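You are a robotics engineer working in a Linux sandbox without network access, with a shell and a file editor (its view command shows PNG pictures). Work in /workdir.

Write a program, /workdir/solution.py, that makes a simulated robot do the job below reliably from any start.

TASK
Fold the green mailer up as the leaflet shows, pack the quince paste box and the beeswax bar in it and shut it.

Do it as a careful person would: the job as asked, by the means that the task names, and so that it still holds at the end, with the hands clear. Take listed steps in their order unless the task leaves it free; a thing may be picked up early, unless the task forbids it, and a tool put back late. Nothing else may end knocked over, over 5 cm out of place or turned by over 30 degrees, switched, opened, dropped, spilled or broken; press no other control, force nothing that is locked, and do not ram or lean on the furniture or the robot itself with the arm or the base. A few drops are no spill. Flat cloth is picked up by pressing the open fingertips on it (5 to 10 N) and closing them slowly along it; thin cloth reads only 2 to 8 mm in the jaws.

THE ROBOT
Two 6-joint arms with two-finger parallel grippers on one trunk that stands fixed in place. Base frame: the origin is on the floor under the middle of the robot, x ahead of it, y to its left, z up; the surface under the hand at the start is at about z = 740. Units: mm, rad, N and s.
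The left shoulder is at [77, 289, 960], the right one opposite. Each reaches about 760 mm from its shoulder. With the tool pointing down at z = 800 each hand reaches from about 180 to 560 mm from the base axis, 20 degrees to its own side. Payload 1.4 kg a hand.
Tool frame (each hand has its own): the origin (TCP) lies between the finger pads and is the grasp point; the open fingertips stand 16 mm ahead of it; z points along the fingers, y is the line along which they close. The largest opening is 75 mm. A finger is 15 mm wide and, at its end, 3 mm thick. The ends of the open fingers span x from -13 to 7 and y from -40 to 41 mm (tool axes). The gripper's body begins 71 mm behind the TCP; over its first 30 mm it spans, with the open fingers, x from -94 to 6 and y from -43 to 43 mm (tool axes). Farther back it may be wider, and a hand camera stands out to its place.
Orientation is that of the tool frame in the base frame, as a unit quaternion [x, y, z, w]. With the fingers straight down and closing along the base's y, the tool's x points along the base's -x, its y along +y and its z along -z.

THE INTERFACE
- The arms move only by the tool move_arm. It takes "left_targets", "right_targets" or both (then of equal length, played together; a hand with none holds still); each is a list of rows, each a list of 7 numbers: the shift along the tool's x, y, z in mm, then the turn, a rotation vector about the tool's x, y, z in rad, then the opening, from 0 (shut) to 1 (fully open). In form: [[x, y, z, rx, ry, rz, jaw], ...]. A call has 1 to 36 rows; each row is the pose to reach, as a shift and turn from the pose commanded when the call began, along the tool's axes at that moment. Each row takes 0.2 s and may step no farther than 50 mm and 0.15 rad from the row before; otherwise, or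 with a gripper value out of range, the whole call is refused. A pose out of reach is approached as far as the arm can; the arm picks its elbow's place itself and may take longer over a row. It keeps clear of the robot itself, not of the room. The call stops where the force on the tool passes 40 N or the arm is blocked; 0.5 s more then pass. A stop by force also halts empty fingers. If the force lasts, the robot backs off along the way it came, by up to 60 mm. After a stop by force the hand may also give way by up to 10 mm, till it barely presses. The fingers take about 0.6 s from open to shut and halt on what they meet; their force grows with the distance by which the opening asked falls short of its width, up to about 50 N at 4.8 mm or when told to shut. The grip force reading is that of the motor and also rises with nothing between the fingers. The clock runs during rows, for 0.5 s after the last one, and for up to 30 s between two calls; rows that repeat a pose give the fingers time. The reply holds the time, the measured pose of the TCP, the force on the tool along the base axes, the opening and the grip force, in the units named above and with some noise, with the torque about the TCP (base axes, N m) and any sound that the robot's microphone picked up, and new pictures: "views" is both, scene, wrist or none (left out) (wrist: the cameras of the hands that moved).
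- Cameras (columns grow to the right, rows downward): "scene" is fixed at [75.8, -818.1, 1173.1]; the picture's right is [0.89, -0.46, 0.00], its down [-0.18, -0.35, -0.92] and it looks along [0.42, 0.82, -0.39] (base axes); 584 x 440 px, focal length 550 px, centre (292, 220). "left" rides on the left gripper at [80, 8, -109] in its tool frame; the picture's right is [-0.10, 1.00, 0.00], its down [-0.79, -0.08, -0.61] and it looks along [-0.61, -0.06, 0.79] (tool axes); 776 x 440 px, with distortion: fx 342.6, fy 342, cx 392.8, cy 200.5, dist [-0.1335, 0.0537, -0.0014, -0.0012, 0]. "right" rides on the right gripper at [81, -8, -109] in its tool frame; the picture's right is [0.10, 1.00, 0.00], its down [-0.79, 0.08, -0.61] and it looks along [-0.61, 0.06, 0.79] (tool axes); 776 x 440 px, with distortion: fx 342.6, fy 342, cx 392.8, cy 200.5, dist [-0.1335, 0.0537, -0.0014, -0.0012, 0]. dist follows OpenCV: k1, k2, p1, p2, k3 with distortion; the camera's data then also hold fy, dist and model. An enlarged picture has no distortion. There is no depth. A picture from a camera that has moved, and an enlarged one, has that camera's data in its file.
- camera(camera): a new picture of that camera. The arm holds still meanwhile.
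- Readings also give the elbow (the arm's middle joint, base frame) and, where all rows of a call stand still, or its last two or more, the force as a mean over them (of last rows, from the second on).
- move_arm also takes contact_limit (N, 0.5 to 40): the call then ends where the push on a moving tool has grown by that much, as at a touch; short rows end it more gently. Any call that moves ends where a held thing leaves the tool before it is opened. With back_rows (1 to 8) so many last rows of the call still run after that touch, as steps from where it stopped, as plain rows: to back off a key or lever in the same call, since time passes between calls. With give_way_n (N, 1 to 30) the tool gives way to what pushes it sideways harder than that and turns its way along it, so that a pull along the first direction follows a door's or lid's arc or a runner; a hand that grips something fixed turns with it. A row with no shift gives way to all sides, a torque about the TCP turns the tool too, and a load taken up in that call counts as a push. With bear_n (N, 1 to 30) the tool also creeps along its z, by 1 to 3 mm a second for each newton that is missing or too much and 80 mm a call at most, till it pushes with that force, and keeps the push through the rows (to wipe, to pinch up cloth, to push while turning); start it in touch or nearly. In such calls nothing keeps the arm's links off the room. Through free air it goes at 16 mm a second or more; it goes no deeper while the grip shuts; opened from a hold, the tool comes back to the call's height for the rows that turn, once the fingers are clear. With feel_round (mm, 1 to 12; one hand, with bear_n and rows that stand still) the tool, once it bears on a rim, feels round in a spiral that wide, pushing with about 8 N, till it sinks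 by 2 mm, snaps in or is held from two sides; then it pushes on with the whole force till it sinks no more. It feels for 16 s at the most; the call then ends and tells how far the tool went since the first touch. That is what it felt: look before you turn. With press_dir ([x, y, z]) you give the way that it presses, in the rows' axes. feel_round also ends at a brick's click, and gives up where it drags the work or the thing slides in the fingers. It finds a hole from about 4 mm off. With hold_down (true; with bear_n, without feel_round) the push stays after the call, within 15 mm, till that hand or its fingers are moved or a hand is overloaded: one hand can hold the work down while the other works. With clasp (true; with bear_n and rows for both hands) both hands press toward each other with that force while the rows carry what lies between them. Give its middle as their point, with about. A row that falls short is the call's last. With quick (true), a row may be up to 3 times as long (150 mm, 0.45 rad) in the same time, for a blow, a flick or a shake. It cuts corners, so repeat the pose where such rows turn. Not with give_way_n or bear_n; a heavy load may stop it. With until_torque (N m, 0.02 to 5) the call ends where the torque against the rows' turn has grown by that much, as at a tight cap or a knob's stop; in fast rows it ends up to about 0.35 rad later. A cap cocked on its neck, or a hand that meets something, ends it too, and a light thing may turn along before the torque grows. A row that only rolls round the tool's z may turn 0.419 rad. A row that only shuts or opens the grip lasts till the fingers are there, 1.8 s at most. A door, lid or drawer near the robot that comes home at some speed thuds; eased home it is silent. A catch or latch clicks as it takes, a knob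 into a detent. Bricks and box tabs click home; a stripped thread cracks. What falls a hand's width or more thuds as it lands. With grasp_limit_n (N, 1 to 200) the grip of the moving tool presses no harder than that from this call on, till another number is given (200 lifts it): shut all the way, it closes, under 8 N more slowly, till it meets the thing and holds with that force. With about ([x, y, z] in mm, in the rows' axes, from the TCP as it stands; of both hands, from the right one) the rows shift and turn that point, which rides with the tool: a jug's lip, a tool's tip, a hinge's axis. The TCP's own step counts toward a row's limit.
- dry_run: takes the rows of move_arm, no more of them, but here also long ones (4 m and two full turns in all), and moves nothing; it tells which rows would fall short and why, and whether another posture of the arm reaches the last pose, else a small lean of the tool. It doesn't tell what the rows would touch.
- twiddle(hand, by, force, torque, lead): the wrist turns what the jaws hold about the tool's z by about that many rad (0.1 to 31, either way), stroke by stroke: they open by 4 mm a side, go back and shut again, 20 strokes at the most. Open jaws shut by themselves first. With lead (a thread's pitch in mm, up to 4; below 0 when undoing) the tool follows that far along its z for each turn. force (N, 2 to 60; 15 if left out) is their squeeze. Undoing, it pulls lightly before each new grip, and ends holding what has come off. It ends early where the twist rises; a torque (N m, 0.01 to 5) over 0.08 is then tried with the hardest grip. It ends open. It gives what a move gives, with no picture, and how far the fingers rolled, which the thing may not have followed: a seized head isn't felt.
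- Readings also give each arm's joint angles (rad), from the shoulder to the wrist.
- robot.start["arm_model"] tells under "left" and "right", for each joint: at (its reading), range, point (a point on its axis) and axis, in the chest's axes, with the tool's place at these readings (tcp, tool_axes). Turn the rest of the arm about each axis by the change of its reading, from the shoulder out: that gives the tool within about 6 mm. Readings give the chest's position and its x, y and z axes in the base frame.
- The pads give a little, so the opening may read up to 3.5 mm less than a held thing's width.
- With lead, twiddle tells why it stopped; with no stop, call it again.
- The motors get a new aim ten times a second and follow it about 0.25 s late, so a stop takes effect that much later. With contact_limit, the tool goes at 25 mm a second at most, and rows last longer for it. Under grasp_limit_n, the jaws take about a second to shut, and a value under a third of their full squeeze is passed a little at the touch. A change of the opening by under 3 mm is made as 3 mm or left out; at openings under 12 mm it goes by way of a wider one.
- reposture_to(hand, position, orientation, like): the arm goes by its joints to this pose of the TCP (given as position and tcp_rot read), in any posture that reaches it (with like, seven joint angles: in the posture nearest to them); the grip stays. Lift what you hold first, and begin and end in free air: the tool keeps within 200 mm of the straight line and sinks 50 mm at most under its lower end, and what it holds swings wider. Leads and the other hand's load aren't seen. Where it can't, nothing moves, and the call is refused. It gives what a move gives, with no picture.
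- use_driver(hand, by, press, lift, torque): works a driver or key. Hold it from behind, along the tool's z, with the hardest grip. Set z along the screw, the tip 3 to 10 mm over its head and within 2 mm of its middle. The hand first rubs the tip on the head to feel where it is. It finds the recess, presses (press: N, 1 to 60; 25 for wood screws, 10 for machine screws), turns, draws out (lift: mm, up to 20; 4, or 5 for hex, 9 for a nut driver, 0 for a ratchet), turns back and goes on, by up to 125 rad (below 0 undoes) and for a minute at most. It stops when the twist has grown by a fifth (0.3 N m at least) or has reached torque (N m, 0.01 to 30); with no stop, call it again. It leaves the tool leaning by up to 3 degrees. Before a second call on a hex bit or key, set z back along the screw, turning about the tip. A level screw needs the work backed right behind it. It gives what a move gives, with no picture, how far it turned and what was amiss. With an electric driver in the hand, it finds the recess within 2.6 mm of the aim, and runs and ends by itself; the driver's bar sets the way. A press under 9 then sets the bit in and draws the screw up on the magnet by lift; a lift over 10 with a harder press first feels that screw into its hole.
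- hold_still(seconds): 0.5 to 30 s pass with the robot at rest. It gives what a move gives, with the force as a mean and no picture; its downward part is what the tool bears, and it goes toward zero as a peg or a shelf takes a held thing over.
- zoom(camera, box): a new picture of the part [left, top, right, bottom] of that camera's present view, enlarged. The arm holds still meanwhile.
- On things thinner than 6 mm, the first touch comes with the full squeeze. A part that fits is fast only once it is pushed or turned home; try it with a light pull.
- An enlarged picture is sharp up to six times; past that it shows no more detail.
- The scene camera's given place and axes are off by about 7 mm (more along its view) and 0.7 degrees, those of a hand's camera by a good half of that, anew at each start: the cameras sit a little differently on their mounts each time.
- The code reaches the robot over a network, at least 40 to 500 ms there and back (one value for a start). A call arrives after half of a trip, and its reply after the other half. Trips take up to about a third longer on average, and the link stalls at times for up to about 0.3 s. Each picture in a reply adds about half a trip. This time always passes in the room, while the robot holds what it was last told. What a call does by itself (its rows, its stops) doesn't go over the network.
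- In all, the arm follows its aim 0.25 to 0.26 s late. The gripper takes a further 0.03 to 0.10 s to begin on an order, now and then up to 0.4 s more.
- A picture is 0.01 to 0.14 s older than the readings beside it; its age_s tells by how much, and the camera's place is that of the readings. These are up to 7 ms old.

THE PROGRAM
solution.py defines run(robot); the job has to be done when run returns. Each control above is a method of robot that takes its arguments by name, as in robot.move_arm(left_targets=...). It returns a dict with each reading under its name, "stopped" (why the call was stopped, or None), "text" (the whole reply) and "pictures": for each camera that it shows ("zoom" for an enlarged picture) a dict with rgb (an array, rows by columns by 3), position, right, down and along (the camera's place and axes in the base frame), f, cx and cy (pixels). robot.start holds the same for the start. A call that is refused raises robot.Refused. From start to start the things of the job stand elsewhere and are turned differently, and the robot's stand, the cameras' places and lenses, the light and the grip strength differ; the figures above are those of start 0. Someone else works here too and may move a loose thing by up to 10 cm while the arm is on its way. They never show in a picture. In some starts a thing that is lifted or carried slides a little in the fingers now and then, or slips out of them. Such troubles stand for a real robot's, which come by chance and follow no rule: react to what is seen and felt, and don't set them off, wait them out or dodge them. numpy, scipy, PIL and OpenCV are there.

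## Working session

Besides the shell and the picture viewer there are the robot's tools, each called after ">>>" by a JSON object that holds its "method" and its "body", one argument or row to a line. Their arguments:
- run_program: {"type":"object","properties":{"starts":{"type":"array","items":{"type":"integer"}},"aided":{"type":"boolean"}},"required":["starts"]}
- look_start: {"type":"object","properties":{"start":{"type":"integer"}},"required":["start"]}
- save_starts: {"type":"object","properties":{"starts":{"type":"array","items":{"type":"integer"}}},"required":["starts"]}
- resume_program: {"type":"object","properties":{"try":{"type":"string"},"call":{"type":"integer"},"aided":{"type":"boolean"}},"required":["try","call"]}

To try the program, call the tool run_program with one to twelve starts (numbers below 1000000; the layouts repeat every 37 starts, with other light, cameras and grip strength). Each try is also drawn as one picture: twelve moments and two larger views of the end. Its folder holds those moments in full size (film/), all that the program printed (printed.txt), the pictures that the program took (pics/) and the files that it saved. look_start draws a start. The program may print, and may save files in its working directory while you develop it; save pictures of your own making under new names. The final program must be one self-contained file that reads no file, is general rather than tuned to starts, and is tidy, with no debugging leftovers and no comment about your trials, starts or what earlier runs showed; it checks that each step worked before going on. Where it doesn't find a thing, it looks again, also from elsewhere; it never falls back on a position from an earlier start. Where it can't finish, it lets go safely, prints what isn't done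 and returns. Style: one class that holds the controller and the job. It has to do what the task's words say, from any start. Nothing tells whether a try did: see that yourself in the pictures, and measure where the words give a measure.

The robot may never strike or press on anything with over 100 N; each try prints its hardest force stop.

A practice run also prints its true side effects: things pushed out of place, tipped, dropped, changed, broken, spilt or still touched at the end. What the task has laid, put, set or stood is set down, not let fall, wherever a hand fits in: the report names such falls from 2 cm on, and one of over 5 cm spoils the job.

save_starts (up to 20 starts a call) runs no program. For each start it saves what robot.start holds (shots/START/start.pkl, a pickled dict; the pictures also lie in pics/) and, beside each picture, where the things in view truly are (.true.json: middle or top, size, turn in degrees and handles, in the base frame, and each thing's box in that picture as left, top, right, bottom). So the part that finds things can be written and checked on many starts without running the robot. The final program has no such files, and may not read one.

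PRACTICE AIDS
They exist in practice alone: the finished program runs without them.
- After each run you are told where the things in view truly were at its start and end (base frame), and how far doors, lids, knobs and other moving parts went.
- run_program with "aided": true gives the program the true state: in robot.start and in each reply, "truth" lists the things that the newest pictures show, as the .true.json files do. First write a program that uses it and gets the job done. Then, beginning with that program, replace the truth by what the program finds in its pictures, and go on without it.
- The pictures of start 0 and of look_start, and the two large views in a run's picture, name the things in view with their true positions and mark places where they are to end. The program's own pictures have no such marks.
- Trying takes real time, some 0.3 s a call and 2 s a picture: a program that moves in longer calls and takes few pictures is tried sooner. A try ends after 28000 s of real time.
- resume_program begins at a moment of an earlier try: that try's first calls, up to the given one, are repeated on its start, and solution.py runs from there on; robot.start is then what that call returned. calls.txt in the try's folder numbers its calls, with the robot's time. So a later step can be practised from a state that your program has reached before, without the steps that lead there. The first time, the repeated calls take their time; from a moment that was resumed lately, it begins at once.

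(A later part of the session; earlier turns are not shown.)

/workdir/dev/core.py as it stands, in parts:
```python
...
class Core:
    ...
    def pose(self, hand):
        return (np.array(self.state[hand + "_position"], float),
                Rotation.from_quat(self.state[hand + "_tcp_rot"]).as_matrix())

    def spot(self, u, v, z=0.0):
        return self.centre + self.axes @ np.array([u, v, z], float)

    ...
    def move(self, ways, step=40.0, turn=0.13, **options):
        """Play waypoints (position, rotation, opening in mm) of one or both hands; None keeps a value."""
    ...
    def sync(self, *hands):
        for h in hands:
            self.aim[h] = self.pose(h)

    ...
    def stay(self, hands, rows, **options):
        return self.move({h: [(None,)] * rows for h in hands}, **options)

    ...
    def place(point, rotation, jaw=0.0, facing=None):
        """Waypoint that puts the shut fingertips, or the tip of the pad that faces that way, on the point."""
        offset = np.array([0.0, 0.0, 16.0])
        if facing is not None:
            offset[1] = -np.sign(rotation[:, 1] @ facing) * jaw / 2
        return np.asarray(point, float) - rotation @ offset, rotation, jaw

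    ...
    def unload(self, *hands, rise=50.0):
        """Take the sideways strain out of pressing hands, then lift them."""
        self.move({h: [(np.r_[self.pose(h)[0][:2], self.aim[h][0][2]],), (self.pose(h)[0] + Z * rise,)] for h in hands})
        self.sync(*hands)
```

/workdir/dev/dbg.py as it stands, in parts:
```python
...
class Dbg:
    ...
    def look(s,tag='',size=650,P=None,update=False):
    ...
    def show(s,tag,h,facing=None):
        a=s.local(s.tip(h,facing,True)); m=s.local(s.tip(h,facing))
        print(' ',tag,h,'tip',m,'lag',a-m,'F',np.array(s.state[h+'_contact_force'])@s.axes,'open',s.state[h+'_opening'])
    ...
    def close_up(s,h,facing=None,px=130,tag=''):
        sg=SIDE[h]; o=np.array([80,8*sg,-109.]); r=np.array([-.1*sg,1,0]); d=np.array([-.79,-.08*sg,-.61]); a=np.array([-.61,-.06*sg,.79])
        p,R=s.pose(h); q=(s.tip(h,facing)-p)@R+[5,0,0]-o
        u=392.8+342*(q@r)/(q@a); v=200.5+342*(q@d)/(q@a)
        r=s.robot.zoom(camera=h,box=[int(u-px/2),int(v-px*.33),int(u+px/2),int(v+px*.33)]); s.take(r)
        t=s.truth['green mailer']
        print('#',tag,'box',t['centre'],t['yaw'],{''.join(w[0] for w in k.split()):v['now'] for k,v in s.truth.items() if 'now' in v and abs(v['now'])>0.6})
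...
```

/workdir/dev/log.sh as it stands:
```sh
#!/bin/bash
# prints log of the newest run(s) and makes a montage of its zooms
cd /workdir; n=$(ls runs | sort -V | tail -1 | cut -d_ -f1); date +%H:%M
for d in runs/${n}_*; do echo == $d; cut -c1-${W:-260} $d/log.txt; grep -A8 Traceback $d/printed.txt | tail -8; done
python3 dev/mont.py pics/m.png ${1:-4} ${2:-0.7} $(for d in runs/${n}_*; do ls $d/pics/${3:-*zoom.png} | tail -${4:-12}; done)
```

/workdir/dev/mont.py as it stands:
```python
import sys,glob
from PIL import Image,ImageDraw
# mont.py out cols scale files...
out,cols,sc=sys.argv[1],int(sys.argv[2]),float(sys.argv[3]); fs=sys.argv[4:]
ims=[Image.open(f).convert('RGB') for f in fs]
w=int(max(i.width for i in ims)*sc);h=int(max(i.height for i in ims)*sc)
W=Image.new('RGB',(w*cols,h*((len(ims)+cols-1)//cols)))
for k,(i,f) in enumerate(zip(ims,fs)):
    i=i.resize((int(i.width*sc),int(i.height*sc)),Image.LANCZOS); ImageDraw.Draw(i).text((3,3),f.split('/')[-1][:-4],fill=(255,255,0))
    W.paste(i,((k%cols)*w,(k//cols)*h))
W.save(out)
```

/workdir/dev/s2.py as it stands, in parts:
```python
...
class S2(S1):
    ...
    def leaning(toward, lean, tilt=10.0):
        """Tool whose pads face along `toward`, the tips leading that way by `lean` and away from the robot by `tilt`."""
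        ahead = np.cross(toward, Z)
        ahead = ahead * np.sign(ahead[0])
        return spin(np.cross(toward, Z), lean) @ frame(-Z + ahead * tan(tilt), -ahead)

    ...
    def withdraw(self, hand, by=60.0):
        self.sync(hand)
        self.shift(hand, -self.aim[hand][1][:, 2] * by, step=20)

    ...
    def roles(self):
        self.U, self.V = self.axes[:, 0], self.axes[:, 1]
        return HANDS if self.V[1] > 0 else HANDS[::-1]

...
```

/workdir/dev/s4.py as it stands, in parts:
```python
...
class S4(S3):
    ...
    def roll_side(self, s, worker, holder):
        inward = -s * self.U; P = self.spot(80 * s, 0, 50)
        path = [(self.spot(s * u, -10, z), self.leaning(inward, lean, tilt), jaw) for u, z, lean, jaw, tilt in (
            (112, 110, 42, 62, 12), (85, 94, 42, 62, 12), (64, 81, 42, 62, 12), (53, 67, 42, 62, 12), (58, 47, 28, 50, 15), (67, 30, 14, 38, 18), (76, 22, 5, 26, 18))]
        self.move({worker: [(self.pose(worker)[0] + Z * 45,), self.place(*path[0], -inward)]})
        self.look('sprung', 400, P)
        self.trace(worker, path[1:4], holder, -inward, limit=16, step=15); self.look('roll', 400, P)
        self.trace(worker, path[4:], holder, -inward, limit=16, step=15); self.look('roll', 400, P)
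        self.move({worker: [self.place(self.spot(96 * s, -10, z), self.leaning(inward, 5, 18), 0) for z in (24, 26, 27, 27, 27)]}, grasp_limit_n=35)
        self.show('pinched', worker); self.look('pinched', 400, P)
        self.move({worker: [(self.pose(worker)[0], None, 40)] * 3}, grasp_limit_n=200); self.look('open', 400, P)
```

```bash
cd /workdir; dev/log.sh 4 0.7
```

```text
19:05
== runs/049_start0
# start t None box [433.0, 1.0, 742.0] -90.0 0 {'lwt': 92, 'liw': 58, 'lfe': 90, 'low': 89, 'fw': 91, 'lbe': 90, 'bw': 84, 'llw': -1, 'l': -7, 'rfe': 85, 'rbe': 89}
# off t None box [433.0, 1.0, 741.0] -90.0 0 {'lwt': 90, 'liw': 30, 'lfe': 90, 'low': 89, 'fw': 91, 'lbe': 89, 'bw': 84, 'llw': -1, 'l': -7, 'rfe': 85, 'rbe': 89}
  hold right tip [ 40.8 -14.3   6.2] lag [ 2.8  1.2 -4.4] F [ 4.  -4.9 19.8] open 0.0
  eased left tip [-80.5 -11.4  65.3] lag [ 0.2 -1.2 -0.1] F [0.2 1.2 6.4] open 0.0
# sprung t None box [434.0, 1.0, 741.0] -90.0 0 {'lwt': 54, 'liw': 31, 'lfe': 90, 'low': 37, 'fw': 91, 'lbe': 81, 'bw': 85, 'llw': -1, 'l': -7, 'rfe': 85, 'rbe': 89}
    at [-88, -10, 94] err [-2, 0, 0] lag [1, -4, 16] F [-1, -2, 1] holder [41, -15, 6] [2, -4, 19]
    at [-87, -9, 64] err [-23, 1, -17] lag [24, -5, 33] F [-14, -2, 11] holder [40, -15, 6] [3, -6, 20]
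    at [-53, -6, 54] err [0, 5, -13] lag [10, -7, 26] F [-2, -1, 2] holder [41, -15, 6] [3, -4, 19]
# roll t None box [434.0, -1.0, 741.0] -90.0 0 {'lwt': 136, 'liw': 33, 'lfe': 104, 'low': 4, 'fw': 91, 'lbe': 103, 'bw': 89, 'llw': -1, 'l': -7, 'rfe': 85, 'rbe': 89}
    at [-55, -8, 42] err [3, 3, -5] lag [2, -6, 19] F [1, 1, 0] holder [41, -15, 6] [2, -3, 18]
    at [-69, -11, 29] err [-2, 0, -1] lag [4, -5, 16] F [-2, -3, 2] holder [40, -15, 6] [2, -3, 18]
    at [-78, -12, 21] err [-2, -2, -1] lag [5, -3, 16] F [-2, -3, 2] holder [40, -15, 6] [2, -3, 19]
# roll t None box [434.0, 0.0, 741.0] -90.0 0 {'lwt': 133, 'liw': 33, 'lfe': 101, 'low': 5, 'fw': 90, 'lbe': 101, 'bw': 88, 'llw': -1, 'l': -7, 'rfe': 85, 'rbe': 89}
  pinched left tip [-96.5  -8.9  13. ] lag [ 0.5 -1.1 14. ] F [2.9 0.4 5.4] open 2.3
# pinched t None box [435.0, 0.0, 741.0] -90.0 0 {'lwt': 96, 'liw': 81, 'lfe': 90, 'fw': 92, 'lbe': 90, 'bw': 87, 'llw': -1, 'l': -7, 'rfe': 85, 'rbe': 89}
# open t None box [438.0, 8.0, 741.0] -90.0 0 {'lwt': 101, 'liw': 82, 'lfe': 91, 'fw': 92, 'lbe': 91, 'bw': 87, 'llw': -1, 'l': -7, 'rfe': 85, 'rbe': 89}
```

View /workdir/pics/m.png

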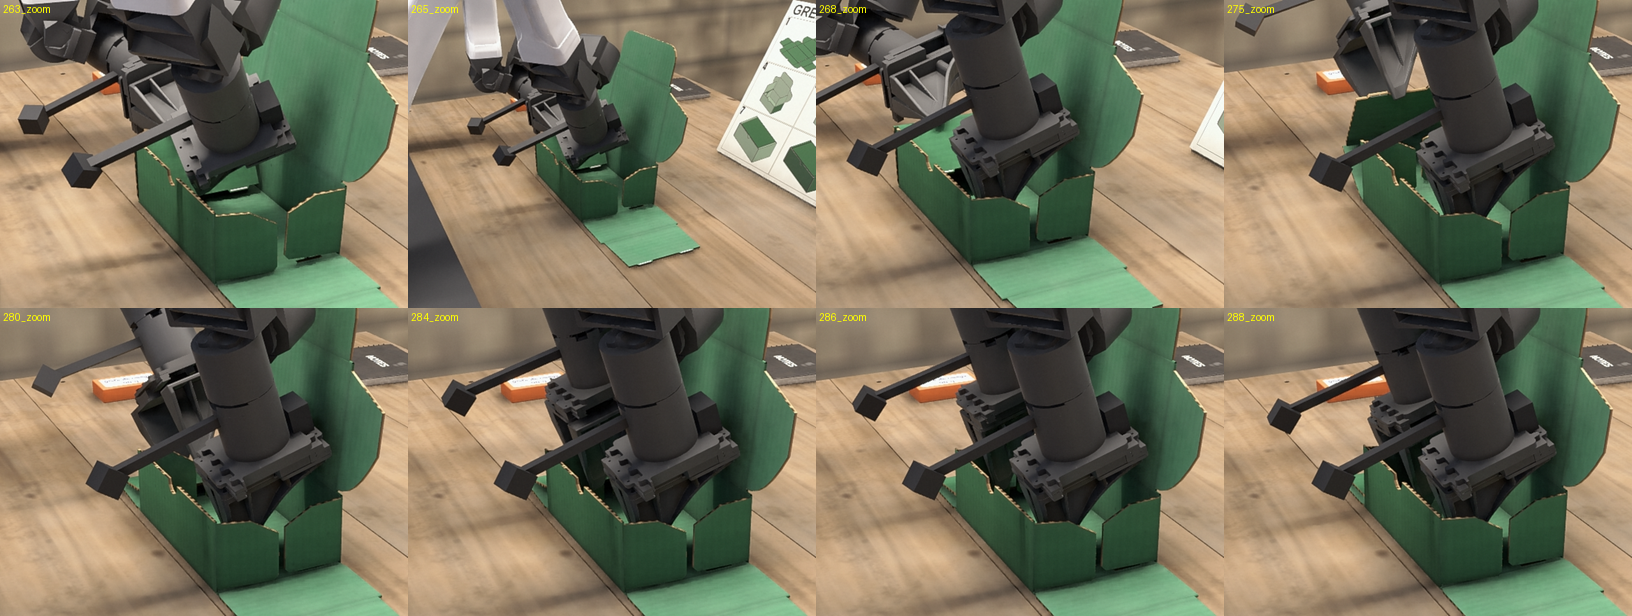

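```bash
cd /workdir; python3 - <<'E'
s=open('dev/s4.py').read()
s=s.replace("(112, 110, 42, 62, 12), (85, 94, 42, 62, 12), (64, 81, 42, 62, 12), (53, 67, 42, 62, 12),","(170, 80, 42, 62, 12), (133, 78, 42, 62, 12), (105, 85, 42, 62, 12), (76, 83, 42, 62, 12), (59, 76, 42, 62, 12), (53, 66, 42, 62, 12),")
s=s.replace("""        self.move({worker: [(self.pose(worker)[0] + Z * 45,), self.place(*path[0], -inward)]})
""","""        self.move({worker: [(self.pose(worker)[0] + Z * 60,), self.place(self.spot(180 * s, -10, 135), path[0][1])]})
        self.sync(worker)
        self.move({worker: [self.place(path[0][0] + Z * z, *path[0][1:], -inward) for z in (45, 0)]})
""").replace("path[1:4], holder, -inward","path[1:6], holder, -inward").replace("path[4:], holder, -inward","path[6:], holder, -inward")
open('dev/s4.py','w').write(s)
E
```

```text
(no output)
```

>>> {"method": "resume_program", "body": {
  "try": "048_start0",
  "call": 224,
  "aided": true
}}

```text
start 0: the program ran to its end; ended at 336 s after 27 calls; force stops 0; side effects: farm box is still touched; picture: runs/050_start0/film.png
truly, at the start (base frame, mm): green mailer middle [433.0, -103.0, 741.0], turned -14.0 degrees; quince paste box middle [486.0, 309.0, 749.0], turned 53.0 degrees; green mailer inside top [434.0, -99.0, 743.0], turned -14.0 degrees; beeswax bar middle [346.0, -350.0, 749.0], turned -18.0 degrees; green mailer left lid wing middle [371.0, 101.0, 741.0], turned to 0.0 degrees (shut 90.0, open 0.0); green mailer left back ear middle [338.0, 14.0, 741.0], turned to 0.0 degrees (shut 90.0, open 0.0); green mailer left front ear middle [293.0, -161.0, 741.0], turned to -0.0 degrees (shut 90.0, open 0.0); green mailer left outer wall middle [306.0, -71.0,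 741.0], turned to -0.0 degrees (shut 90.0, open 0.0); green mailer lid middle [478.0, 73.0, 741.0], turned to -0.0 degrees (shut 90.0, open 0.0); green mailer left wall top middle [272.0, -62.0, 741.0], turned to 0.0 degrees (shut 90.0, open 0.0); green mailer left inner wall middle [237.0, -53.0, 741.0], turned to 0.0 degrees (shut 90.0, open 0.0); green mailer back wall middle [456.0, -14.0, 741.0], turned to -0.0 degrees (shut 90.0, open 0.0); green mailer front wall middle [411.0, -192.0, 741.0], turned to 0.0 degrees (shut 90.0, open 0.0); green mailer tuck flap middle [499.0, 156.0, 741.0], turned to -0.0 degrees (shut 90.0, open 0.0); green mailer right lid wing middle [586.0, 45.0, 741.0], turned to 0.0 degrees (shut 90.0, open 0.0); green mailer right front ear middle [528.0, -221.0, 741.0], turned to -0.0 degrees (shut 90.0, open 0.0)
truly, at the end (base frame, mm): green mailer middle [434.0, 1.0, 741.0], turned -90.0 degrees; quince paste box middle [488.0, 462.0, 749.0], turned 0.0 degrees; beeswax bar middle [491.0, -454.0, 749.0], turned 1.0 degrees; green mailer left inner wall middle [434.0, 92.0, 777.0], turned to 109.2 degrees (shut 90.0, open 0.0); green mailer left outer wall middle [434.0, 99.0, 774.0], turned to 89.9 degrees (shut 90.0, open 0.0); green mailer left front ear middle [402.0, 96.0, 772.0], turned to 89.6 degrees (shut 90.0, open 0.0); green mailer left wall top middle [434.0, 96.0, 808.0], turned to 69.4 degrees (shut 90.0, open 0.0); green mailer left back ear middle [469.0, 96.0, 775.0], turned to 89.6 degrees (shut 90.0, open 0.0); green mailer right front ear middle [402.0, -96.0, 772.0], turned to 85.4 degrees (shut 90.0, open 0.0); green mailer front wall middle [376.0, 1.0, 774.0], turned to 91.1 degrees (shut 90.0, open 0.0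); green mailer right back ear middle [469.0, -94.0, 775.0], turned to 89.2 degrees (shut 90.0, open 0.0); green mailer right outer wall middle [434.0, -130.0, 742.0], turned to 0.3 degrees (shut 90.0, open 0.0); green mailer back wall middle [496.0, 1.0, 774.0], turned to 85.2 degrees (shut 90.0, open 0.0); green mailer right wall top middle [434.0, -166.0, 742.0], turned to 0.0 degrees (shut 90.0, open 0.0); green mailer left lid wing middle [510.0, 112.0, 863.0], turned to -1.0 degrees (shut 90.0, open 0.0); green mailer lid middle [510.0, 1.0, 863.0], turned to -7.0 degrees (shut 90.0, open 0.0)
truly, parts that move: green mailer left lid wing turns from 90 (shut) to 0 (open) degrees: 0 at the start, -1 to 0 on the way, -1 at the end; green mailer left back ear turns from 90 (shut) to 0 (open) degrees: 0 at the start, 0 to 89.6 on the way, 89.6 at the end; green mailer left front ear turns from 90 (shut) to 0 (open) degrees: -0 at the start, -0 to 89.8 on the way, 89.6 at the end; green mailer left outer wall turns from 90 (shut) to 0 (open) degrees: -0 at the start, -0 to 89.9 on the way, 89.9 at the end; green mailer lid turns from 90 (shut) to 0 (open) degrees: -0 at the start, -7 to -0 on the way, -7 at the end; green mailer left wall top turns from 90 (shut) to 0 (open) degrees: 0 at the start, 0 to 94.3 on the way, 69.4 at the end; green mailer left inner wall turns from 90 (shut) to 0 (open) degrees: 0 at the start, 0 to 109.2 on the way, 109.2 at the end; green mailer back wall turns from 90 (shut) to 0 (open) degrees: -0 at the start, -0 to 85.2 on the way, 85.2 at the end
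```

```bash
cd /workdir; dev/log.sh 4 0.7
```

```text
19:07
== runs/050_start0
# start t None box [433.0, 1.0, 742.0] -90.0 0 {'lwt': 92, 'liw': 58, 'lfe': 90, 'low': 89, 'fw': 91, 'bw': 84, 'llw': -1, 'l': -7, 'rfe': 85, 'rbe': 89, 'tf': -1}
# off t None box [433.0, 1.0, 741.0] -90.0 0 {'lwt': 91, 'liw': 30, 'lfe': 90, 'low': 89, 'fw': 91, 'bw': 84, 'llw': -1, 'l': -7, 'rfe': 85, 'rbe': 89, 'tf': -1}
  hold right tip [ 40.6 -14.2   6.3] lag [ 3.   1.1 -4.5] F [ 4.4 -5.3 19.4] open 0.0
  eased left tip [-80.5 -11.6  65.1] lag [ 0.2 -1.  -0.1] F [-0.1  1.4  8. ] open 0.0
# sprung t None box [434.0, 1.0, 741.0] -90.0 0 {'lwt': 54, 'liw': 31, 'lfe': 90, 'low': 50, 'fw': 91, 'bw': 85, 'llw': -1, 'l': -7, 'rfe': 85, 'rbe': 89, 'tf': -1, 'lbe': 84}
    at [-132, -10, 78] err [2, 0, 0] lag [-2, 0, 1] F [0, 0, 1] holder [40, -14, 6] [3, -6, 18]
    at [-106, -10, 84] err [0, 0, -1] lag [-2, 0, 3] F [0, 3, -1] holder [40, -14, 6] [3, -4, 20]
    at [-78, -11, 84] err [-1, -1, 1] lag [-1, 1, 3] F [0, -2, 3] holder [40, -14, 6] [3, -4, 19]
    at [-60, -11, 76] err [-1, -1, 0] lag [-1, 2, 3] F [-3, -3, 2] holder [40, -14, 6] [3, -3, 20]
    at [-54, -11, 67] err [0, 0, 1] lag [0, 3, 2] F [-3, -3, 2] holder [40, -14, 6] [4, -5, 19]
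# roll t None box [434.0, 1.0, 741.0] -90.0 0 {'lwt': 65, 'liw': 37, 'lfe': 90, 'low': 85, 'fw': 91, 'bw': 84, 'llw': -1, 'l': -7, 'rfe': 85, 'rbe': 89, 'tf': -1, 'lbe': 89}
    at [-56, -9, 48] err [2, 1, 1] lag [-2, 2, 2] F [-1, -3, 1] holder [40, -14, 6] [4, -4, 19]
    at [-66, -7, 33] err [2, 3, 3] lag [-5, -1, -1] F [1, 1, 1] holder [40, -14, 6] [3, -4, 19]
    at [-76, -8, 22] err [1, 2, 0] lag [-6, -3, -1] F [0, -3, 2] holder [40, -14, 6] [3, -4, 19]
# roll t None box [434.0, 1.0, 741.0] -90.0 0 {'lwt': 94, 'liw': 66, 'lfe': 90, 'low': 89, 'fw': 91, 'bw': 85, 'llw': -1, 'l': -7, 'rfe': 85, 'rbe': 89, 'tf': -1, 'lbe': 89}
  pinched left tip [-93.5  -8.2  23.9] lag [-2.5 -1.8  3.1] F [ 0.1  0.8 -3.1] open 10.3
# pinched t None box [434.0, 1.0, 741.0] -90.0 0 {'lwt': 70, 'liw': 109, 'lfe': 90, 'low': 90, 'fw': 91, 'bw': 85, 'llw': -1, 'l': -7, 'rfe': 85, 'rbe': 89, 'tf': -1, 'lbe': 89}
# open t None box [434.0, 1.0, 741.0] -90.0 0 {'lwt': 69, 'liw': 109, 'lfe': 90, 'low': 90, 'fw': 91, 'bw': 85, 'llw': -1, 'l': -7, 'rfe': 85, 'rbe': 89, 'tf': -1, 'lbe': 89}
```

```bash
cd /workdir; tail -6 runs/050_start0/calls.txt; cat > solution.py <<'E'
import sys
sys.path.insert(0,'/workdir/dev')
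from dbg import *
from s4 import *
class J(Dbg,S4): pass
def run(robot):
    print(robot.start.get('text')); print(list(robot.start))
    j=J(robot); j.look('start',update=True); j.roles(); j.jaw['left']=40; j.jaw['right']=0
    s=-1; w='left'; h='right'; inward=-s*j.U; P=j.spot(80*s,0,50)
    j.withdraw(w,70); j.look('free',400,P)
    j.close_up(w,px=300)
    tool=j.leaning(inward,60,18)
    j.move({w:[j.place(j.spot(100*s,-10,100),tool), j.place(j.spot(84*s,-10,78),tool)]})
    for f in (5,12,20,28):
        j.stay([w],5,bear_n=f,press=-Z); j.show('iron',w); j.look('iron',400,P)
    print(j.state['text'], list(j.state))
    j.stay([w],8,bear_n=2,press=-Z); j.unload(w,rise=50); j.look('free',400,P)
E
```

```text
246 331.8 s move_arm
247 331.9 s zoom
248 334.0 s move_arm
249 334.1 s zoom
250 335.4 s move_arm
251 335.5 s zoom
```

>>> {"method": "resume_program", "body": {
  "try": "050_start0",
  "call": 250,
  "aided": true
}}

```text
start 0: the program ran to its end; ended at 351 s after 17 calls; force stops 0; side effects: farm box is still touched; picture: runs/051_start0/film.png
truly, at the start (base frame, mm): green mailer middle [433.0, -103.0, 741.0], turned -14.0 degrees; quince paste box middle [486.0, 309.0, 749.0], turned 53.0 degrees; green mailer inside top [434.0, -99.0, 743.0], turned -14.0 degrees; beeswax bar middle [346.0, -350.0, 749.0], turned -18.0 degrees; green mailer left lid wing middle [371.0, 101.0, 741.0], turned to 0.0 degrees (shut 90.0, open 0.0); green mailer left back ear middle [338.0, 14.0, 741.0], turned to 0.0 degrees (shut 90.0, open 0.0); green mailer left front ear middle [293.0, -161.0, 741.0], turned to -0.0 degrees (shut 90.0, open 0.0); green mailer left outer wall middle [306.0, -71.0, 741.0], turned to -0.0 degrees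 (shut 90.0, open 0.0); green mailer lid middle [478.0, 73.0, 741.0], turned to -0.0 degrees (shut 90.0, open 0.0); green mailer left wall top middle [272.0, -62.0, 741.0], turned to 0.0 degrees (shut 90.0, open 0.0); green mailer left inner wall middle [237.0, -53.0, 741.0], turned to 0.0 degrees (shut 90.0, open 0.0); green mailer back wall middle [456.0, -14.0, 741.0], turned to -0.0 degrees (shut 90.0, open 0.0); green mailer front wall middle [411.0, -192.0, 741.0], turned to 0.0 degrees (shut 90.0, open 0.0); green mailer tuck flap middle [499.0, 156.0, 741.0], turned to -0.0 degrees (shut 90.0, open 0.0); green mailer right lid wing middle [586.0, 45.0, 741.0], turned to 0.0 degrees (shut 90.0, open 0.0); green mailer right front ear middle [528.0, -221.0, 741.0], turned to -0.0 degrees (shut 90.0, open 0.0)
truly, at the end (base frame, mm): green mailer middle [434.0, 1.0, 741.0], turned -90.0 degrees; quince paste box middle [488.0, 462.0, 749.0], turned 0.0 degrees; beeswax bar middle [491.0, -454.0, 749.0], turned 1.0 degrees; green mailer left inner wall middle [434.0, 106.0, 806.0], turned to 60.1 degrees (shut 90.0, open 0.0); green mailer right front ear middle [402.0, -96.0, 772.0], turned to 85.3 degrees (shut 90.0, open 0.0); green mailer front wall middle [376.0, 1.0, 774.0], turned to 91.1 degrees (shut 90.0, open 0.0); green mailer left wall top middle [434.0, 138.0, 796.0], turned to 55.3 degrees (shut 90.0, open 0.0); green mailer right back ear middle [469.0, -94.0, 775.0], turned to 89.2 degrees (shut 90.0, open 0.0); green mailer left front ear middle [402.0, 96.0, 772.0], turned to 89.0 degrees (shut 90.0, open 0.0); green mailer left outer wall middle [434.0, 119.0, 767.0], turned to 51.9 degrees (shut 90.0, open 0.0); green mailer right outer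 wall middle [434.0, -130.0, 742.0], turned to 0.3 degrees (shut 90.0, open 0.0); green mailer left back ear middle [469.0, 98.0, 775.0], turned to 84.3 degrees (shut 90.0, open 0.0); green mailer back wall middle [496.0, 1.0, 774.0], turned to 85.7 degrees (shut 90.0, open 0.0); green mailer left lid wing middle [510.0, 112.0, 863.0], turned to -0.9 degrees (shut 90.0, open 0.0); green mailer right wall top middle [434.0, -166.0, 742.0], turned to 0.0 degrees (shut 90.0, open 0.0); green mailer lid middle [509.0, 1.0, 863.0], turned to -7.0 degrees (shut 90.0, open 0.0)
truly, parts that move: green mailer left lid wing turns from 90 (shut) to 0 (open) degrees: 0 at the start, -1 to 0 on the way, -0.9 at the end; green mailer left back ear turns from 90 (shut) to 0 (open) degrees: 0 at the start, 0 to 84.3 on the way, 84.3 at the end; green mailer left front ear turns from 90 (shut) to 0 (open) degrees: -0 at the start, -0 to 93 on the way, 89 at the end; green mailer left outer wall turns from 90 (shut) to 0 (open) degrees: -0 at the start, -0 to 90.5 on the way, 51.9 at the end; green mailer lid turns from 90 (shut) to 0 (open) degrees: -0 at the start, -7 to -0 on the way, -7 at the end; green mailer left wall top turns from 90 (shut) to 0 (open) degrees: 0 at the start, 0 to 96.8 on the way, 55.3 at the end; green mailer left inner wall turns from 90 (shut) to 0 (open) degrees: 0 at the start, 0 to 109.2 on the way, 60.1 at the end; green mailer back wall turns from 90 (shut) to 0 (open) degrees: -0 at the start, -0 to 85.7 on the way, 85.7 at the end
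time: 335.4
left_position: [421.2, 93.6, 777.6]
left_tcp_rot: [-0.007, 0.986, -0.04, 0.16]
left_contact_force: [-2.9, 2.1, 1.0]
left_mean force: [-3.03, 2.09, 1.08]
left_moment: [0.01, -0.04, 0.02]
left_opening: 40.1
left_finger_force: 0.0
left_joint angles: [0.503, 0.635, 0.0, 1.831, 0.356, 1.656, 0.503]
left_elbow: [215.1, 215.0, 1173.2]
right_position: [413.3, -40.9, 761.5]
right_tcp_rot: [0.013, 0.985, 0.071, 0.159]
right_contact_force: [-3.2, -2.8, 19.0]
right_mean force: [-3.28, -2.83, 18.52]
right_still pressing with: 18
right_moment: [-0.17, 0.14, 0.0]
right_opening: 0.0
right_finger_force: 38.8
right_joint angles: [0.6, 0.717, 0.0, 1.77, 0.309, 1.637, 0.614]
right_elbow: [220.0, -191.1, 1159.2]
left joints allow a turn about the tool's z of: [0.698, -1.571]
chest position: [-0.3, -0.0, 960.0]
chest axes: [[1.0, 0.0, 0.0003], [0.0, 1.0, 0.0], [-0.0003, 0.0, 1.0]]
['stopped', 'text', 'time', 'left_position', 'left_tcp_rot', 'left_contact_force', 'left_mean force', 'left_moment', 'left_opening', 'left_finger_force', 'left_joint angles', 'left_elbow', 'right_position', 'right_tcp_rot', 'right_contact_force', 'right_mean force', 'right_still pressing with', 'right_moment', 'right_opening', 'right_finger_force', 'right_joint angles', 'right_elbow', "left joints allow a turn about the tool's z of", 'chest position', 'chest axes', 'truth', 'pictures', 'arm_model']
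```

```bash
cd /workdir; W=400 dev/log.sh 4 0.7; head -40 runs/051_start0/printed.txt
```

```text
19:10
== runs/051_start0
# start t None box [434.0, 1.0, 741.0] -90.0 0 {'liw': 109, 'low': 90, 'lfe': 90, 'lwt': 69, 'rfe': 85, 'fw': 91, 'rbe': 89, 'bw': 85, 'llw': -1, 'l': -7}
# free t None box [434.0, 1.0, 741.0] -90.0 0 {'liw': 109, 'low': 90, 'lfe': 90, 'lwt': 69, 'rfe': 85, 'fw': 91, 'rbe': 89, 'bw': 85, 'llw': -1, 'l': -7}
#  box [434.0, 1.0, 741.0] -90.0 {'liw': 109.2, 'low': 89.9, 'lfe': 89.6, 'lwt': 69.4, 'rfe': 85.4, 'fw': 91.1, 'rbe': 89.2, 'bw': 85.2, 'llw': -1.0, 'l': -7.0}
  iron left tip [-84.5 -11.1  67.9] lag [ 0.5  1.1 -1.4] F [-1.6 -1.6  5.5] open 0.0
# iron t None box [434.0, 1.0, 741.0] -90.0 0 {'liw': 64, 'low': 90, 'lfe': 90, 'lwt': 69, 'rfe': 85, 'fw': 91, 'rbe': 89, 'bw': 85, 'llw': -1, 'l': -7}
  iron left tip [-81.8 -10.6  63.6] lag [-2.2  0.6 -3.7] F [-3.6 -3.1 10.7] open 0.0
# iron t None box [434.0, 1.0, 741.0] -90.0 0 {'liw': 64, 'low': 90, 'lfe': 90, 'lwt': 94, 'rfe': 85, 'fw': 91, 'rbe': 89, 'bw': 85, 'llw': -1, 'l': -7}
  iron left tip [-78.1 -10.7  61.8] lag [-5.9  0.7 -6.6] F [-9.7 -4.4 18.4] open 0.0
# iron t None box [434.0, 1.0, 741.0] -90.0 0 {'liw': 64, 'low': 90, 'lfe': 92, 'lwt': 96, 'rfe': 85, 'fw': 91, 'rbe': 89, 'bw': 85, 'llw': -1, 'l': -7}
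  iron left tip [-76.7 -11.4  60.8] lag [-7.3  1.4 -9.3] F [-17.5  -4.5  26.4] open 0.0
# iron t None box [434.0, 1.0, 741.0] -90.0 0 {'liw': 63, 'low': 90, 'lfe': 93, 'lwt': 97, 'rfe': 85, 'fw': 91, 'rbe': 89, 'bw': 86, 'llw': -1, 'l': -7}
time: 346.9
left_position: [418.5, 92.2, 806.1]
left_tcp_rot: [-0.049, 0.814, -0.566, 0.122]
left_contact_force: [-4.5, 17.5, 26.4]
left_mean force: [-4.7, 14.76, 24.46]
left_moment: [0.16, 0.05, 0.0]
left_opening: 0.0
left_finger_force: 36.6
left_joint angles: [0.131, 0.78, 0.0, 2.19, -0.674, 0.518, 0.761]
left_elbow: [264.0, 273.0, 1148.0]
right_position: [413.6, -41.1, 761.2]
right_tcp_rot: [0.013, 0.985, 0.071, 0.159]
right_contact_force: [-3.4, -2.4, 20.0]
right_mean force: [-2.69, -2.63, 19.12]
right_still pressing with: 18
right_moment: [-0.17, 0.15, -0.01]
right_opening: 0.0
right_finger_force: 38.2
right_joint angles: [0.599, 0.719, 0.0, 1.77, 0.307, 1.637, 0.614]
right_elbow: [220.0, -191.1, 1159.2]
left joints allow a turn about the tool's z of: [2.793, -1.396]
chest position: [-0.7, 0.2, 960.1]
chest axes: [[1.0, 0.0, 0.0008], [0.0, 1.0, -0.0003], [-0.0008, 0.0003, 1.0]] ['stopped', 'text', 'time', 'left_position', 'left_tcp_rot', 'left_contact_force', 'left_mean force', 'left_moment', 'left_opening', 'left_finger_force', 'left_joint angles', 'left_elbow', 'right_position', 'right_tcp_rot', 'right_contact_force', 'right_mean force', 'right_still pressing with', 'right_moment', 'right_ope
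# free t None box [434.0, 1.0, 741.0] -90.0 0 {'liw': 60, 'low': 52, 'lfe': 89, 'lwt': 55, 'rfe': 85, 'fw': 91, 'rbe': 89, 'bw': 86, 'llw': -1, 'l': -7, 'lbe': 84}
time: 335.4
left_position: [421.2, 93.6, 777.6]
left_tcp_rot: [-0.007, 0.986, -0.04, 0.16]
left_contact_force: [-2.9, 2.1, 1.0]
left_mean force: [-3.03, 2.09, 1.08]
left_moment: [0.01, -0.04, 0.02]
left_opening: 40.1
left_finger_force: 0.0
left_joint angles: [0.503, 0.635, 0.0, 1.831, 0.356, 1.656, 0.503]
left_elbow: [215.1, 215.0, 1173.2]
right_position: [413.3, -40.9, 761.5]
right_tcp_rot: [0.013, 0.985, 0.071, 0.159]
right_contact_force: [-3.2, -2.8, 19.0]
right_mean force: [-3.28, -2.83, 18.52]
right_still pressing with: 18
right_moment: [-0.17, 0.14, 0.0]
right_opening: 0.0
right_finger_force: 38.8
right_joint angles: [0.6, 0.717, 0.0, 1.77, 0.309, 1.637, 0.614]
right_elbow: [220.0, -191.1, 1159.2]
left joints allow a turn about the tool's z of: [0.698, -1.571]
chest position: [-0.3, -0.0, 960.0]
chest axes: [[1.0, 0.0, 0.0003], [0.0, 1.0, 0.0], [-0.0003, 0.0, 1.0]]
['stopped', 'text', 'time', 'left_position', 'left_tcp_rot', 'left_contact_force', 'left_mean force', 'left_moment', 'left_opening', 'left_finger_force', 'left_joint angles', 'left_elbow', 'right_position', 'right_tcp_rot', 'right_contact_force', 'right_mean force', 'right_still pressing with', 'right_moment', 'right_opening', 'right_finger_force', 'right_joint angles', 'right_elbow', "left joints allow a turn about the tool's z of", 'chest position', 'chest axes', 'truth', 'pictures', 'arm_model']
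```

View /workdir/pics/m.png

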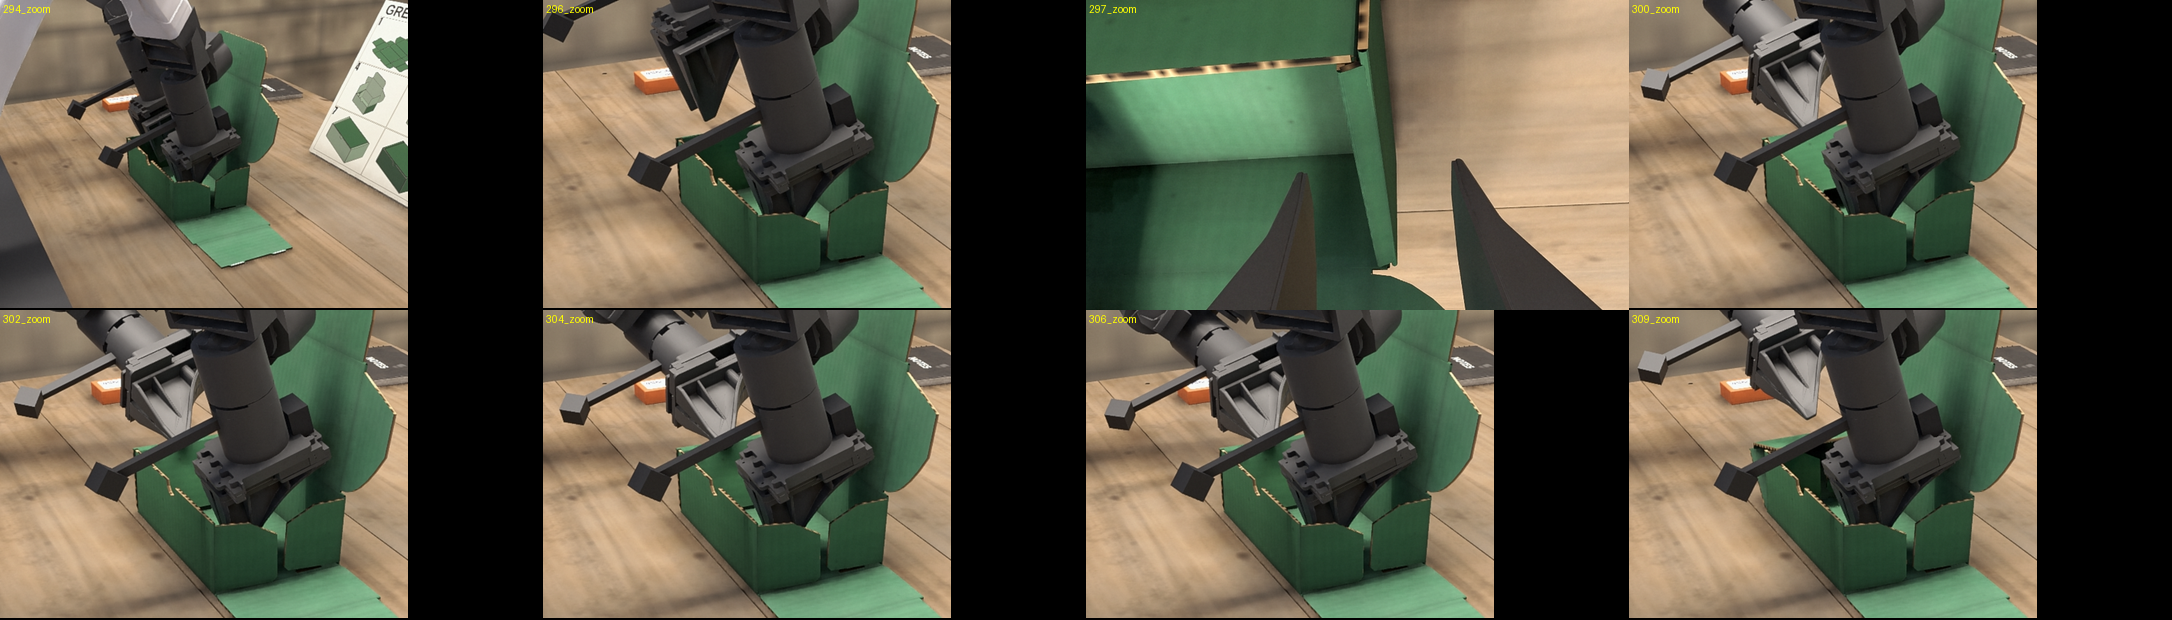

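```bash
cd /workdir; cat > solution.py <<'E'
import sys
sys.path.insert(0,'/workdir/dev')
from dbg import *
from s4 import *
class J(Dbg,S4): pass
def run(robot):
    j=J(robot); j.look('start',update=True); j.roles(); j.jaw['left']=26; j.jaw['right']=0
    s=-1; w='left'; h='right'; inward=-s*j.U; P=j.spot(80*s,0,50)
    j.move({w:[j.place(j.spot(92*s,-10,20),j.leaning(inward,-7,18),20)]})
    j.move({w:[j.place(j.spot(97*s,-10,z),j.leaning(inward,-7,18),0) for z in (20,21,22,22,22)]},grasp_limit_n=200)
    j.show('pinched',w); j.close_up(w,px=200)
    j.move({w:[j.place(j.spot(97*s,-10,z),j.leaning(inward,-9,18),0) for z in (20,18,16,16)]})
    j.show('down',w); j.close_up(w,px=200)
    j.move({w:[(None,None,0)]*4},grasp_limit_n=6); j.show('light',w); j.close_up(w,px=200)
    j.move({w:[(j.pose(w)[0],None,a) for a in (13,16,20,30,40)]},grasp_limit_n=200); j.close_up(w,px=200)
    j.withdraw(w,70); j.look('free',400,P)
    tool=j.leaning(inward,66,18)
    j.move({w:[j.place(j.spot(100*s,-10,100),tool), j.place(j.spot(84*s,-10,78),tool)]})
    for f in (5,12,20):
        j.stay([w],5,bear_n=f,press=-Z); j.show('iron',w); j.look('iron',400,P)
    j.stay([w],8,bear_n=2,press=-Z); j.unload(w,rise=50); j.look('free',400,P)
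E
```

```text
(no output)
```

>>> {"method": "resume_program", "body": {
  "try": "050_start0",
  "call": 246,
  "aided": true
}}

```text
start 0: the program ran to its end; ended at 353 s after 23 calls; force stops 0; side effects: farm box is still touched; picture: runs/052_start0/film.png
truly, at the start (base frame, mm): green mailer middle [433.0, -103.0, 741.0], turned -14.0 degrees; quince paste box middle [486.0, 309.0, 749.0], turned 53.0 degrees; green mailer inside top [434.0, -99.0, 743.0], turned -14.0 degrees; beeswax bar middle [346.0, -350.0, 749.0], turned -18.0 degrees; green mailer left lid wing middle [371.0, 101.0, 741.0], turned to 0.0 degrees (shut 90.0, open 0.0); green mailer left back ear middle [338.0, 14.0, 741.0], turned to 0.0 degrees (shut 90.0, open 0.0); green mailer left front ear middle [293.0, -161.0, 741.0], turned to -0.0 degrees (shut 90.0, open 0.0); green mailer left outer wall middle [306.0, -71.0, 741.0], turned to -0.0 degrees (shut 90.0, open 0.0); green mailer lid middle [478.0, 73.0, 741.0], turned to -0.0 degrees (shut 90.0, open 0.0); green mailer left wall top middle [272.0, -62.0, 741.0], turned to 0.0 degrees (shut 90.0, open 0.0); green mailer left inner wall middle [237.0, -53.0, 741.0], turned to 0.0 degrees (shut 90.0, open 0.0); green mailer back wall middle [456.0, -14.0, 741.0], turned to -0.0 degrees (shut 90.0, open 0.0); green mailer front wall middle [411.0, -192.0, 741.0], turned to 0.0 degrees (shut 90.0, open 0.0); green mailer tuck flap middle [499.0, 156.0, 741.0], turned to -0.0 degrees (shut 90.0, open 0.0); green mailer right lid wing middle [586.0, 45.0, 741.0], turned to 0.0 degrees (shut 90.0, open 0.0); green mailer right front ear middle [528.0, -221.0, 741.0], turned to -0.0 degrees (shut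 90.0, open 0.0)
truly, at the end (base frame, mm): green mailer middle [435.0, 0.0, 741.0], turned -91.0 degrees; quince paste box middle [488.0, 462.0, 749.0], turned 0.0 degrees; beeswax bar middle [491.0, -454.0, 749.0], turned 1.0 degrees; green mailer left wall top middle [436.0, 96.0, 806.0], turned to 92.9 degrees (shut 90.0, open 0.0); green mailer right front ear middle [402.0, -96.0, 772.0], turned to 85.3 degrees (shut 90.0, open 0.0); green mailer front wall middle [377.0, 1.0, 774.0], turned to 91.1 degrees (shut 90.0, open 0.0); green mailer right back ear middle [468.0, -95.0, 774.0], turned to 89.1 degrees (shut 90.0, open 0.0); green mailer left front ear middle [404.0, 96.0, 772.0], turned to 89.5 degrees (shut 90.0, open 0.0); green mailer left inner wall middle [436.0, 92.0, 774.0], turned to 86.5 degrees (shut 90.0, open 0.0); green mailer left outer wall middle [436.0, 99.0, 774.0], turned to 89.6 degrees (shut 90.0, open 0.0); green mailer right outer wall middle [434.0, -131.0, 742.0], turned to 0.3 degrees (shut 90.0, open 0.0); green mailer back wall middle [496.0, 0.0, 774.0], turned to 88.0 degrees (shut 90.0, open 0.0); green mailer left lid wing middle [507.0, 111.0, 864.0], turned to -0.9 degrees (shut 90.0, open 0.0); green mailer right wall top middle [434.0, -166.0, 742.0], turned to 0.0 degrees (shut 90.0, open 0.0); green mailer lid middle [505.0, 0.0, 863.0], turned to -6.8 degrees (shut 90.0, open 0.0); green mailer right lid wing middle [504.0, -112.0, 864.0], turned to 0.3 degrees (shut 90.0, open 0.0)
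truly, parts that move: green mailer left lid wing turns from 90 (shut) to 0 (open) degrees: 0 at the start, -1 to 0 on the way, -0.9 at the end; green mailer left back ear turns from 90 (shut) to 0 (open) degrees: 0 at the start, 0 to 0 on the way, 0 at the end; green mailer left front ear turns from 90 (shut) to 0 (open) degrees: -0 at the start, -0 to 91.7 on the way, 89.5 at the end; green mailer left outer wall turns from 90 (shut) to 0 (open) degrees: -0 at the start, -0 to 90.5 on the way, 89.6 at the end; green mailer lid turns from 90 (shut) to 0 (open) degrees: -0 at the start, -7 to -0 on the way, -6.8 at the end; green mailer left wall top turns from 90 (shut) to 0 (open) degrees: 0 at the start, 0 to 94.3 on the way, 92.9 at the end; green mailer left inner wall turns from 90 (shut) to 0 (open) degrees: 0 at the start, 0 to 112.9 on the way, 86.5 at the end; green mailer back wall turns from 90 (shut) to 0 (open) degrees: -0 at the start, -0 to 88 on the way, 88 at the end
```

```bash
cd /workdir; dev/log.sh 4 0.7
```

```text
19:12
== runs/052_start0
# start t None box [434.0, 1.0, 741.0] -90.0 0 {'liw': 66, 'low': 89, 'lfe': 90, 'lwt': 94, 'rfe': 85, 'fw': 91, 'rbe': 89, 'bw': 85, 'llw': -1, 'l': -7}
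  pinched left tip [-94.5  -8.8  21.2] lag [-2.5 -1.2  0.8] F [-2.1 -0.2  5.1] open 9.4
#  box [435.0, 0.0, 741.0] -91.0 {'liw': 112.9, 'low': 90.4, 'lfe': 89.9, 'lwt': 67.1, 'rfe': 85.3, 'fw': 91.1, 'rbe': 89.2, 'bw': 85.2, 'llw': -1.0, 'l': -6.8}
  !! 336.1 ['left hand out of reach, approached as far as the arm can: row 3 (row 3: the arm would meet the other arm; short by 4.0 mm and 0.0 rad)']
  down left tip [-94.1  -8.7  21.1] lag [0. 0. 0.] F [-9.9 -3.   7.6] open 9.7
#  box [435.0, 0.0, 742.0] -91.0 {'liw': 112.1, 'low': 90.4, 'lfe': 90.0, 'lwt': 67.9, 'rfe': 85.3, 'fw': 91.1, 'rbe': 89.2, 'bw': 85.2, 'llw': -1.0, 'l': -6.8}
  light left tip [-95.4  -8.1  20.4] lag [ 1.3 -0.7  0.7] F [-3.  -1.7  4.3] open 11.9
#  box [435.0, 0.0, 741.0] -91.0 {'liw': 106.8, 'low': 90.4, 'lfe': 90.0, 'lwt': 73.3, 'rfe': 85.3, 'fw': 91.1, 'rbe': 89.2, 'bw': 85.2, 'llw': -1.0, 'l': -6.8}
#  box [435.0, 0.0, 741.0] -91.0 {'liw': 103.0, 'low': 89.7, 'lfe': 89.6, 'lwt': 76.2, 'rfe': 85.3, 'fw': 91.1, 'rbe': 89.1, 'bw': 85.2, 'llw': -1.0, 'l': -6.8}
# free t None box [435.0, 0.0, 741.0] -91.0 0 {'liw': 103, 'low': 90, 'lfe': 90, 'lwt': 76, 'rfe': 85, 'fw': 91, 'rbe': 89, 'bw': 85, 'llw': -1, 'l': -7}
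  !! 346.2 ['heard: click, click']
  iron left tip [-84.1 -12.2  67.6] lag [ 0.1  2.2 -1.2] F [ 0.7 -3.2  3.5] open 0.0
# iron t None box [435.0, 0.0, 741.0] -91.0 0 {'liw': 99, 'low': 90, 'lfe': 90, 'lwt': 80, 'rfe': 85, 'fw': 91, 'rbe': 89, 'bw': 86, 'llw': -1, 'l': -7}
  iron left tip [-81.2 -12.1  65.3] lag [-2.8  2.1 -3.8] F [-6.5 -3.7 11.4] open 0.0
# iron t None box [435.0, 0.0, 741.0] -91.0 0 {'liw': 96, 'low': 90, 'lfe': 90, 'lwt': 84, 'rfe': 85, 'fw': 91, 'rbe': 89, 'bw': 88, 'llw': -1, 'l': -7}
  iron left tip [-80.2 -12.6  63.4] lag [-3.8  2.6 -6.5] F [-10.1  -3.8  18.5] open 0.0
# iron t None box [435.0, 0.0, 741.0] -91.0 0 {'liw': 86, 'low': 90, 'lfe': 90, 'lwt': 94, 'rfe': 85, 'fw': 91, 'rbe': 89, 'bw': 88, 'llw': -1, 'l': -7}
# free t None box [435.0, 0.0, 741.0] -91.0 0 {'liw': 86, 'low': 90, 'lfe': 90, 'lwt': 93, 'rfe': 85, 'fw': 91, 'rbe': 89, 'bw': 88, 'llw': -1, 'l': -7}
```

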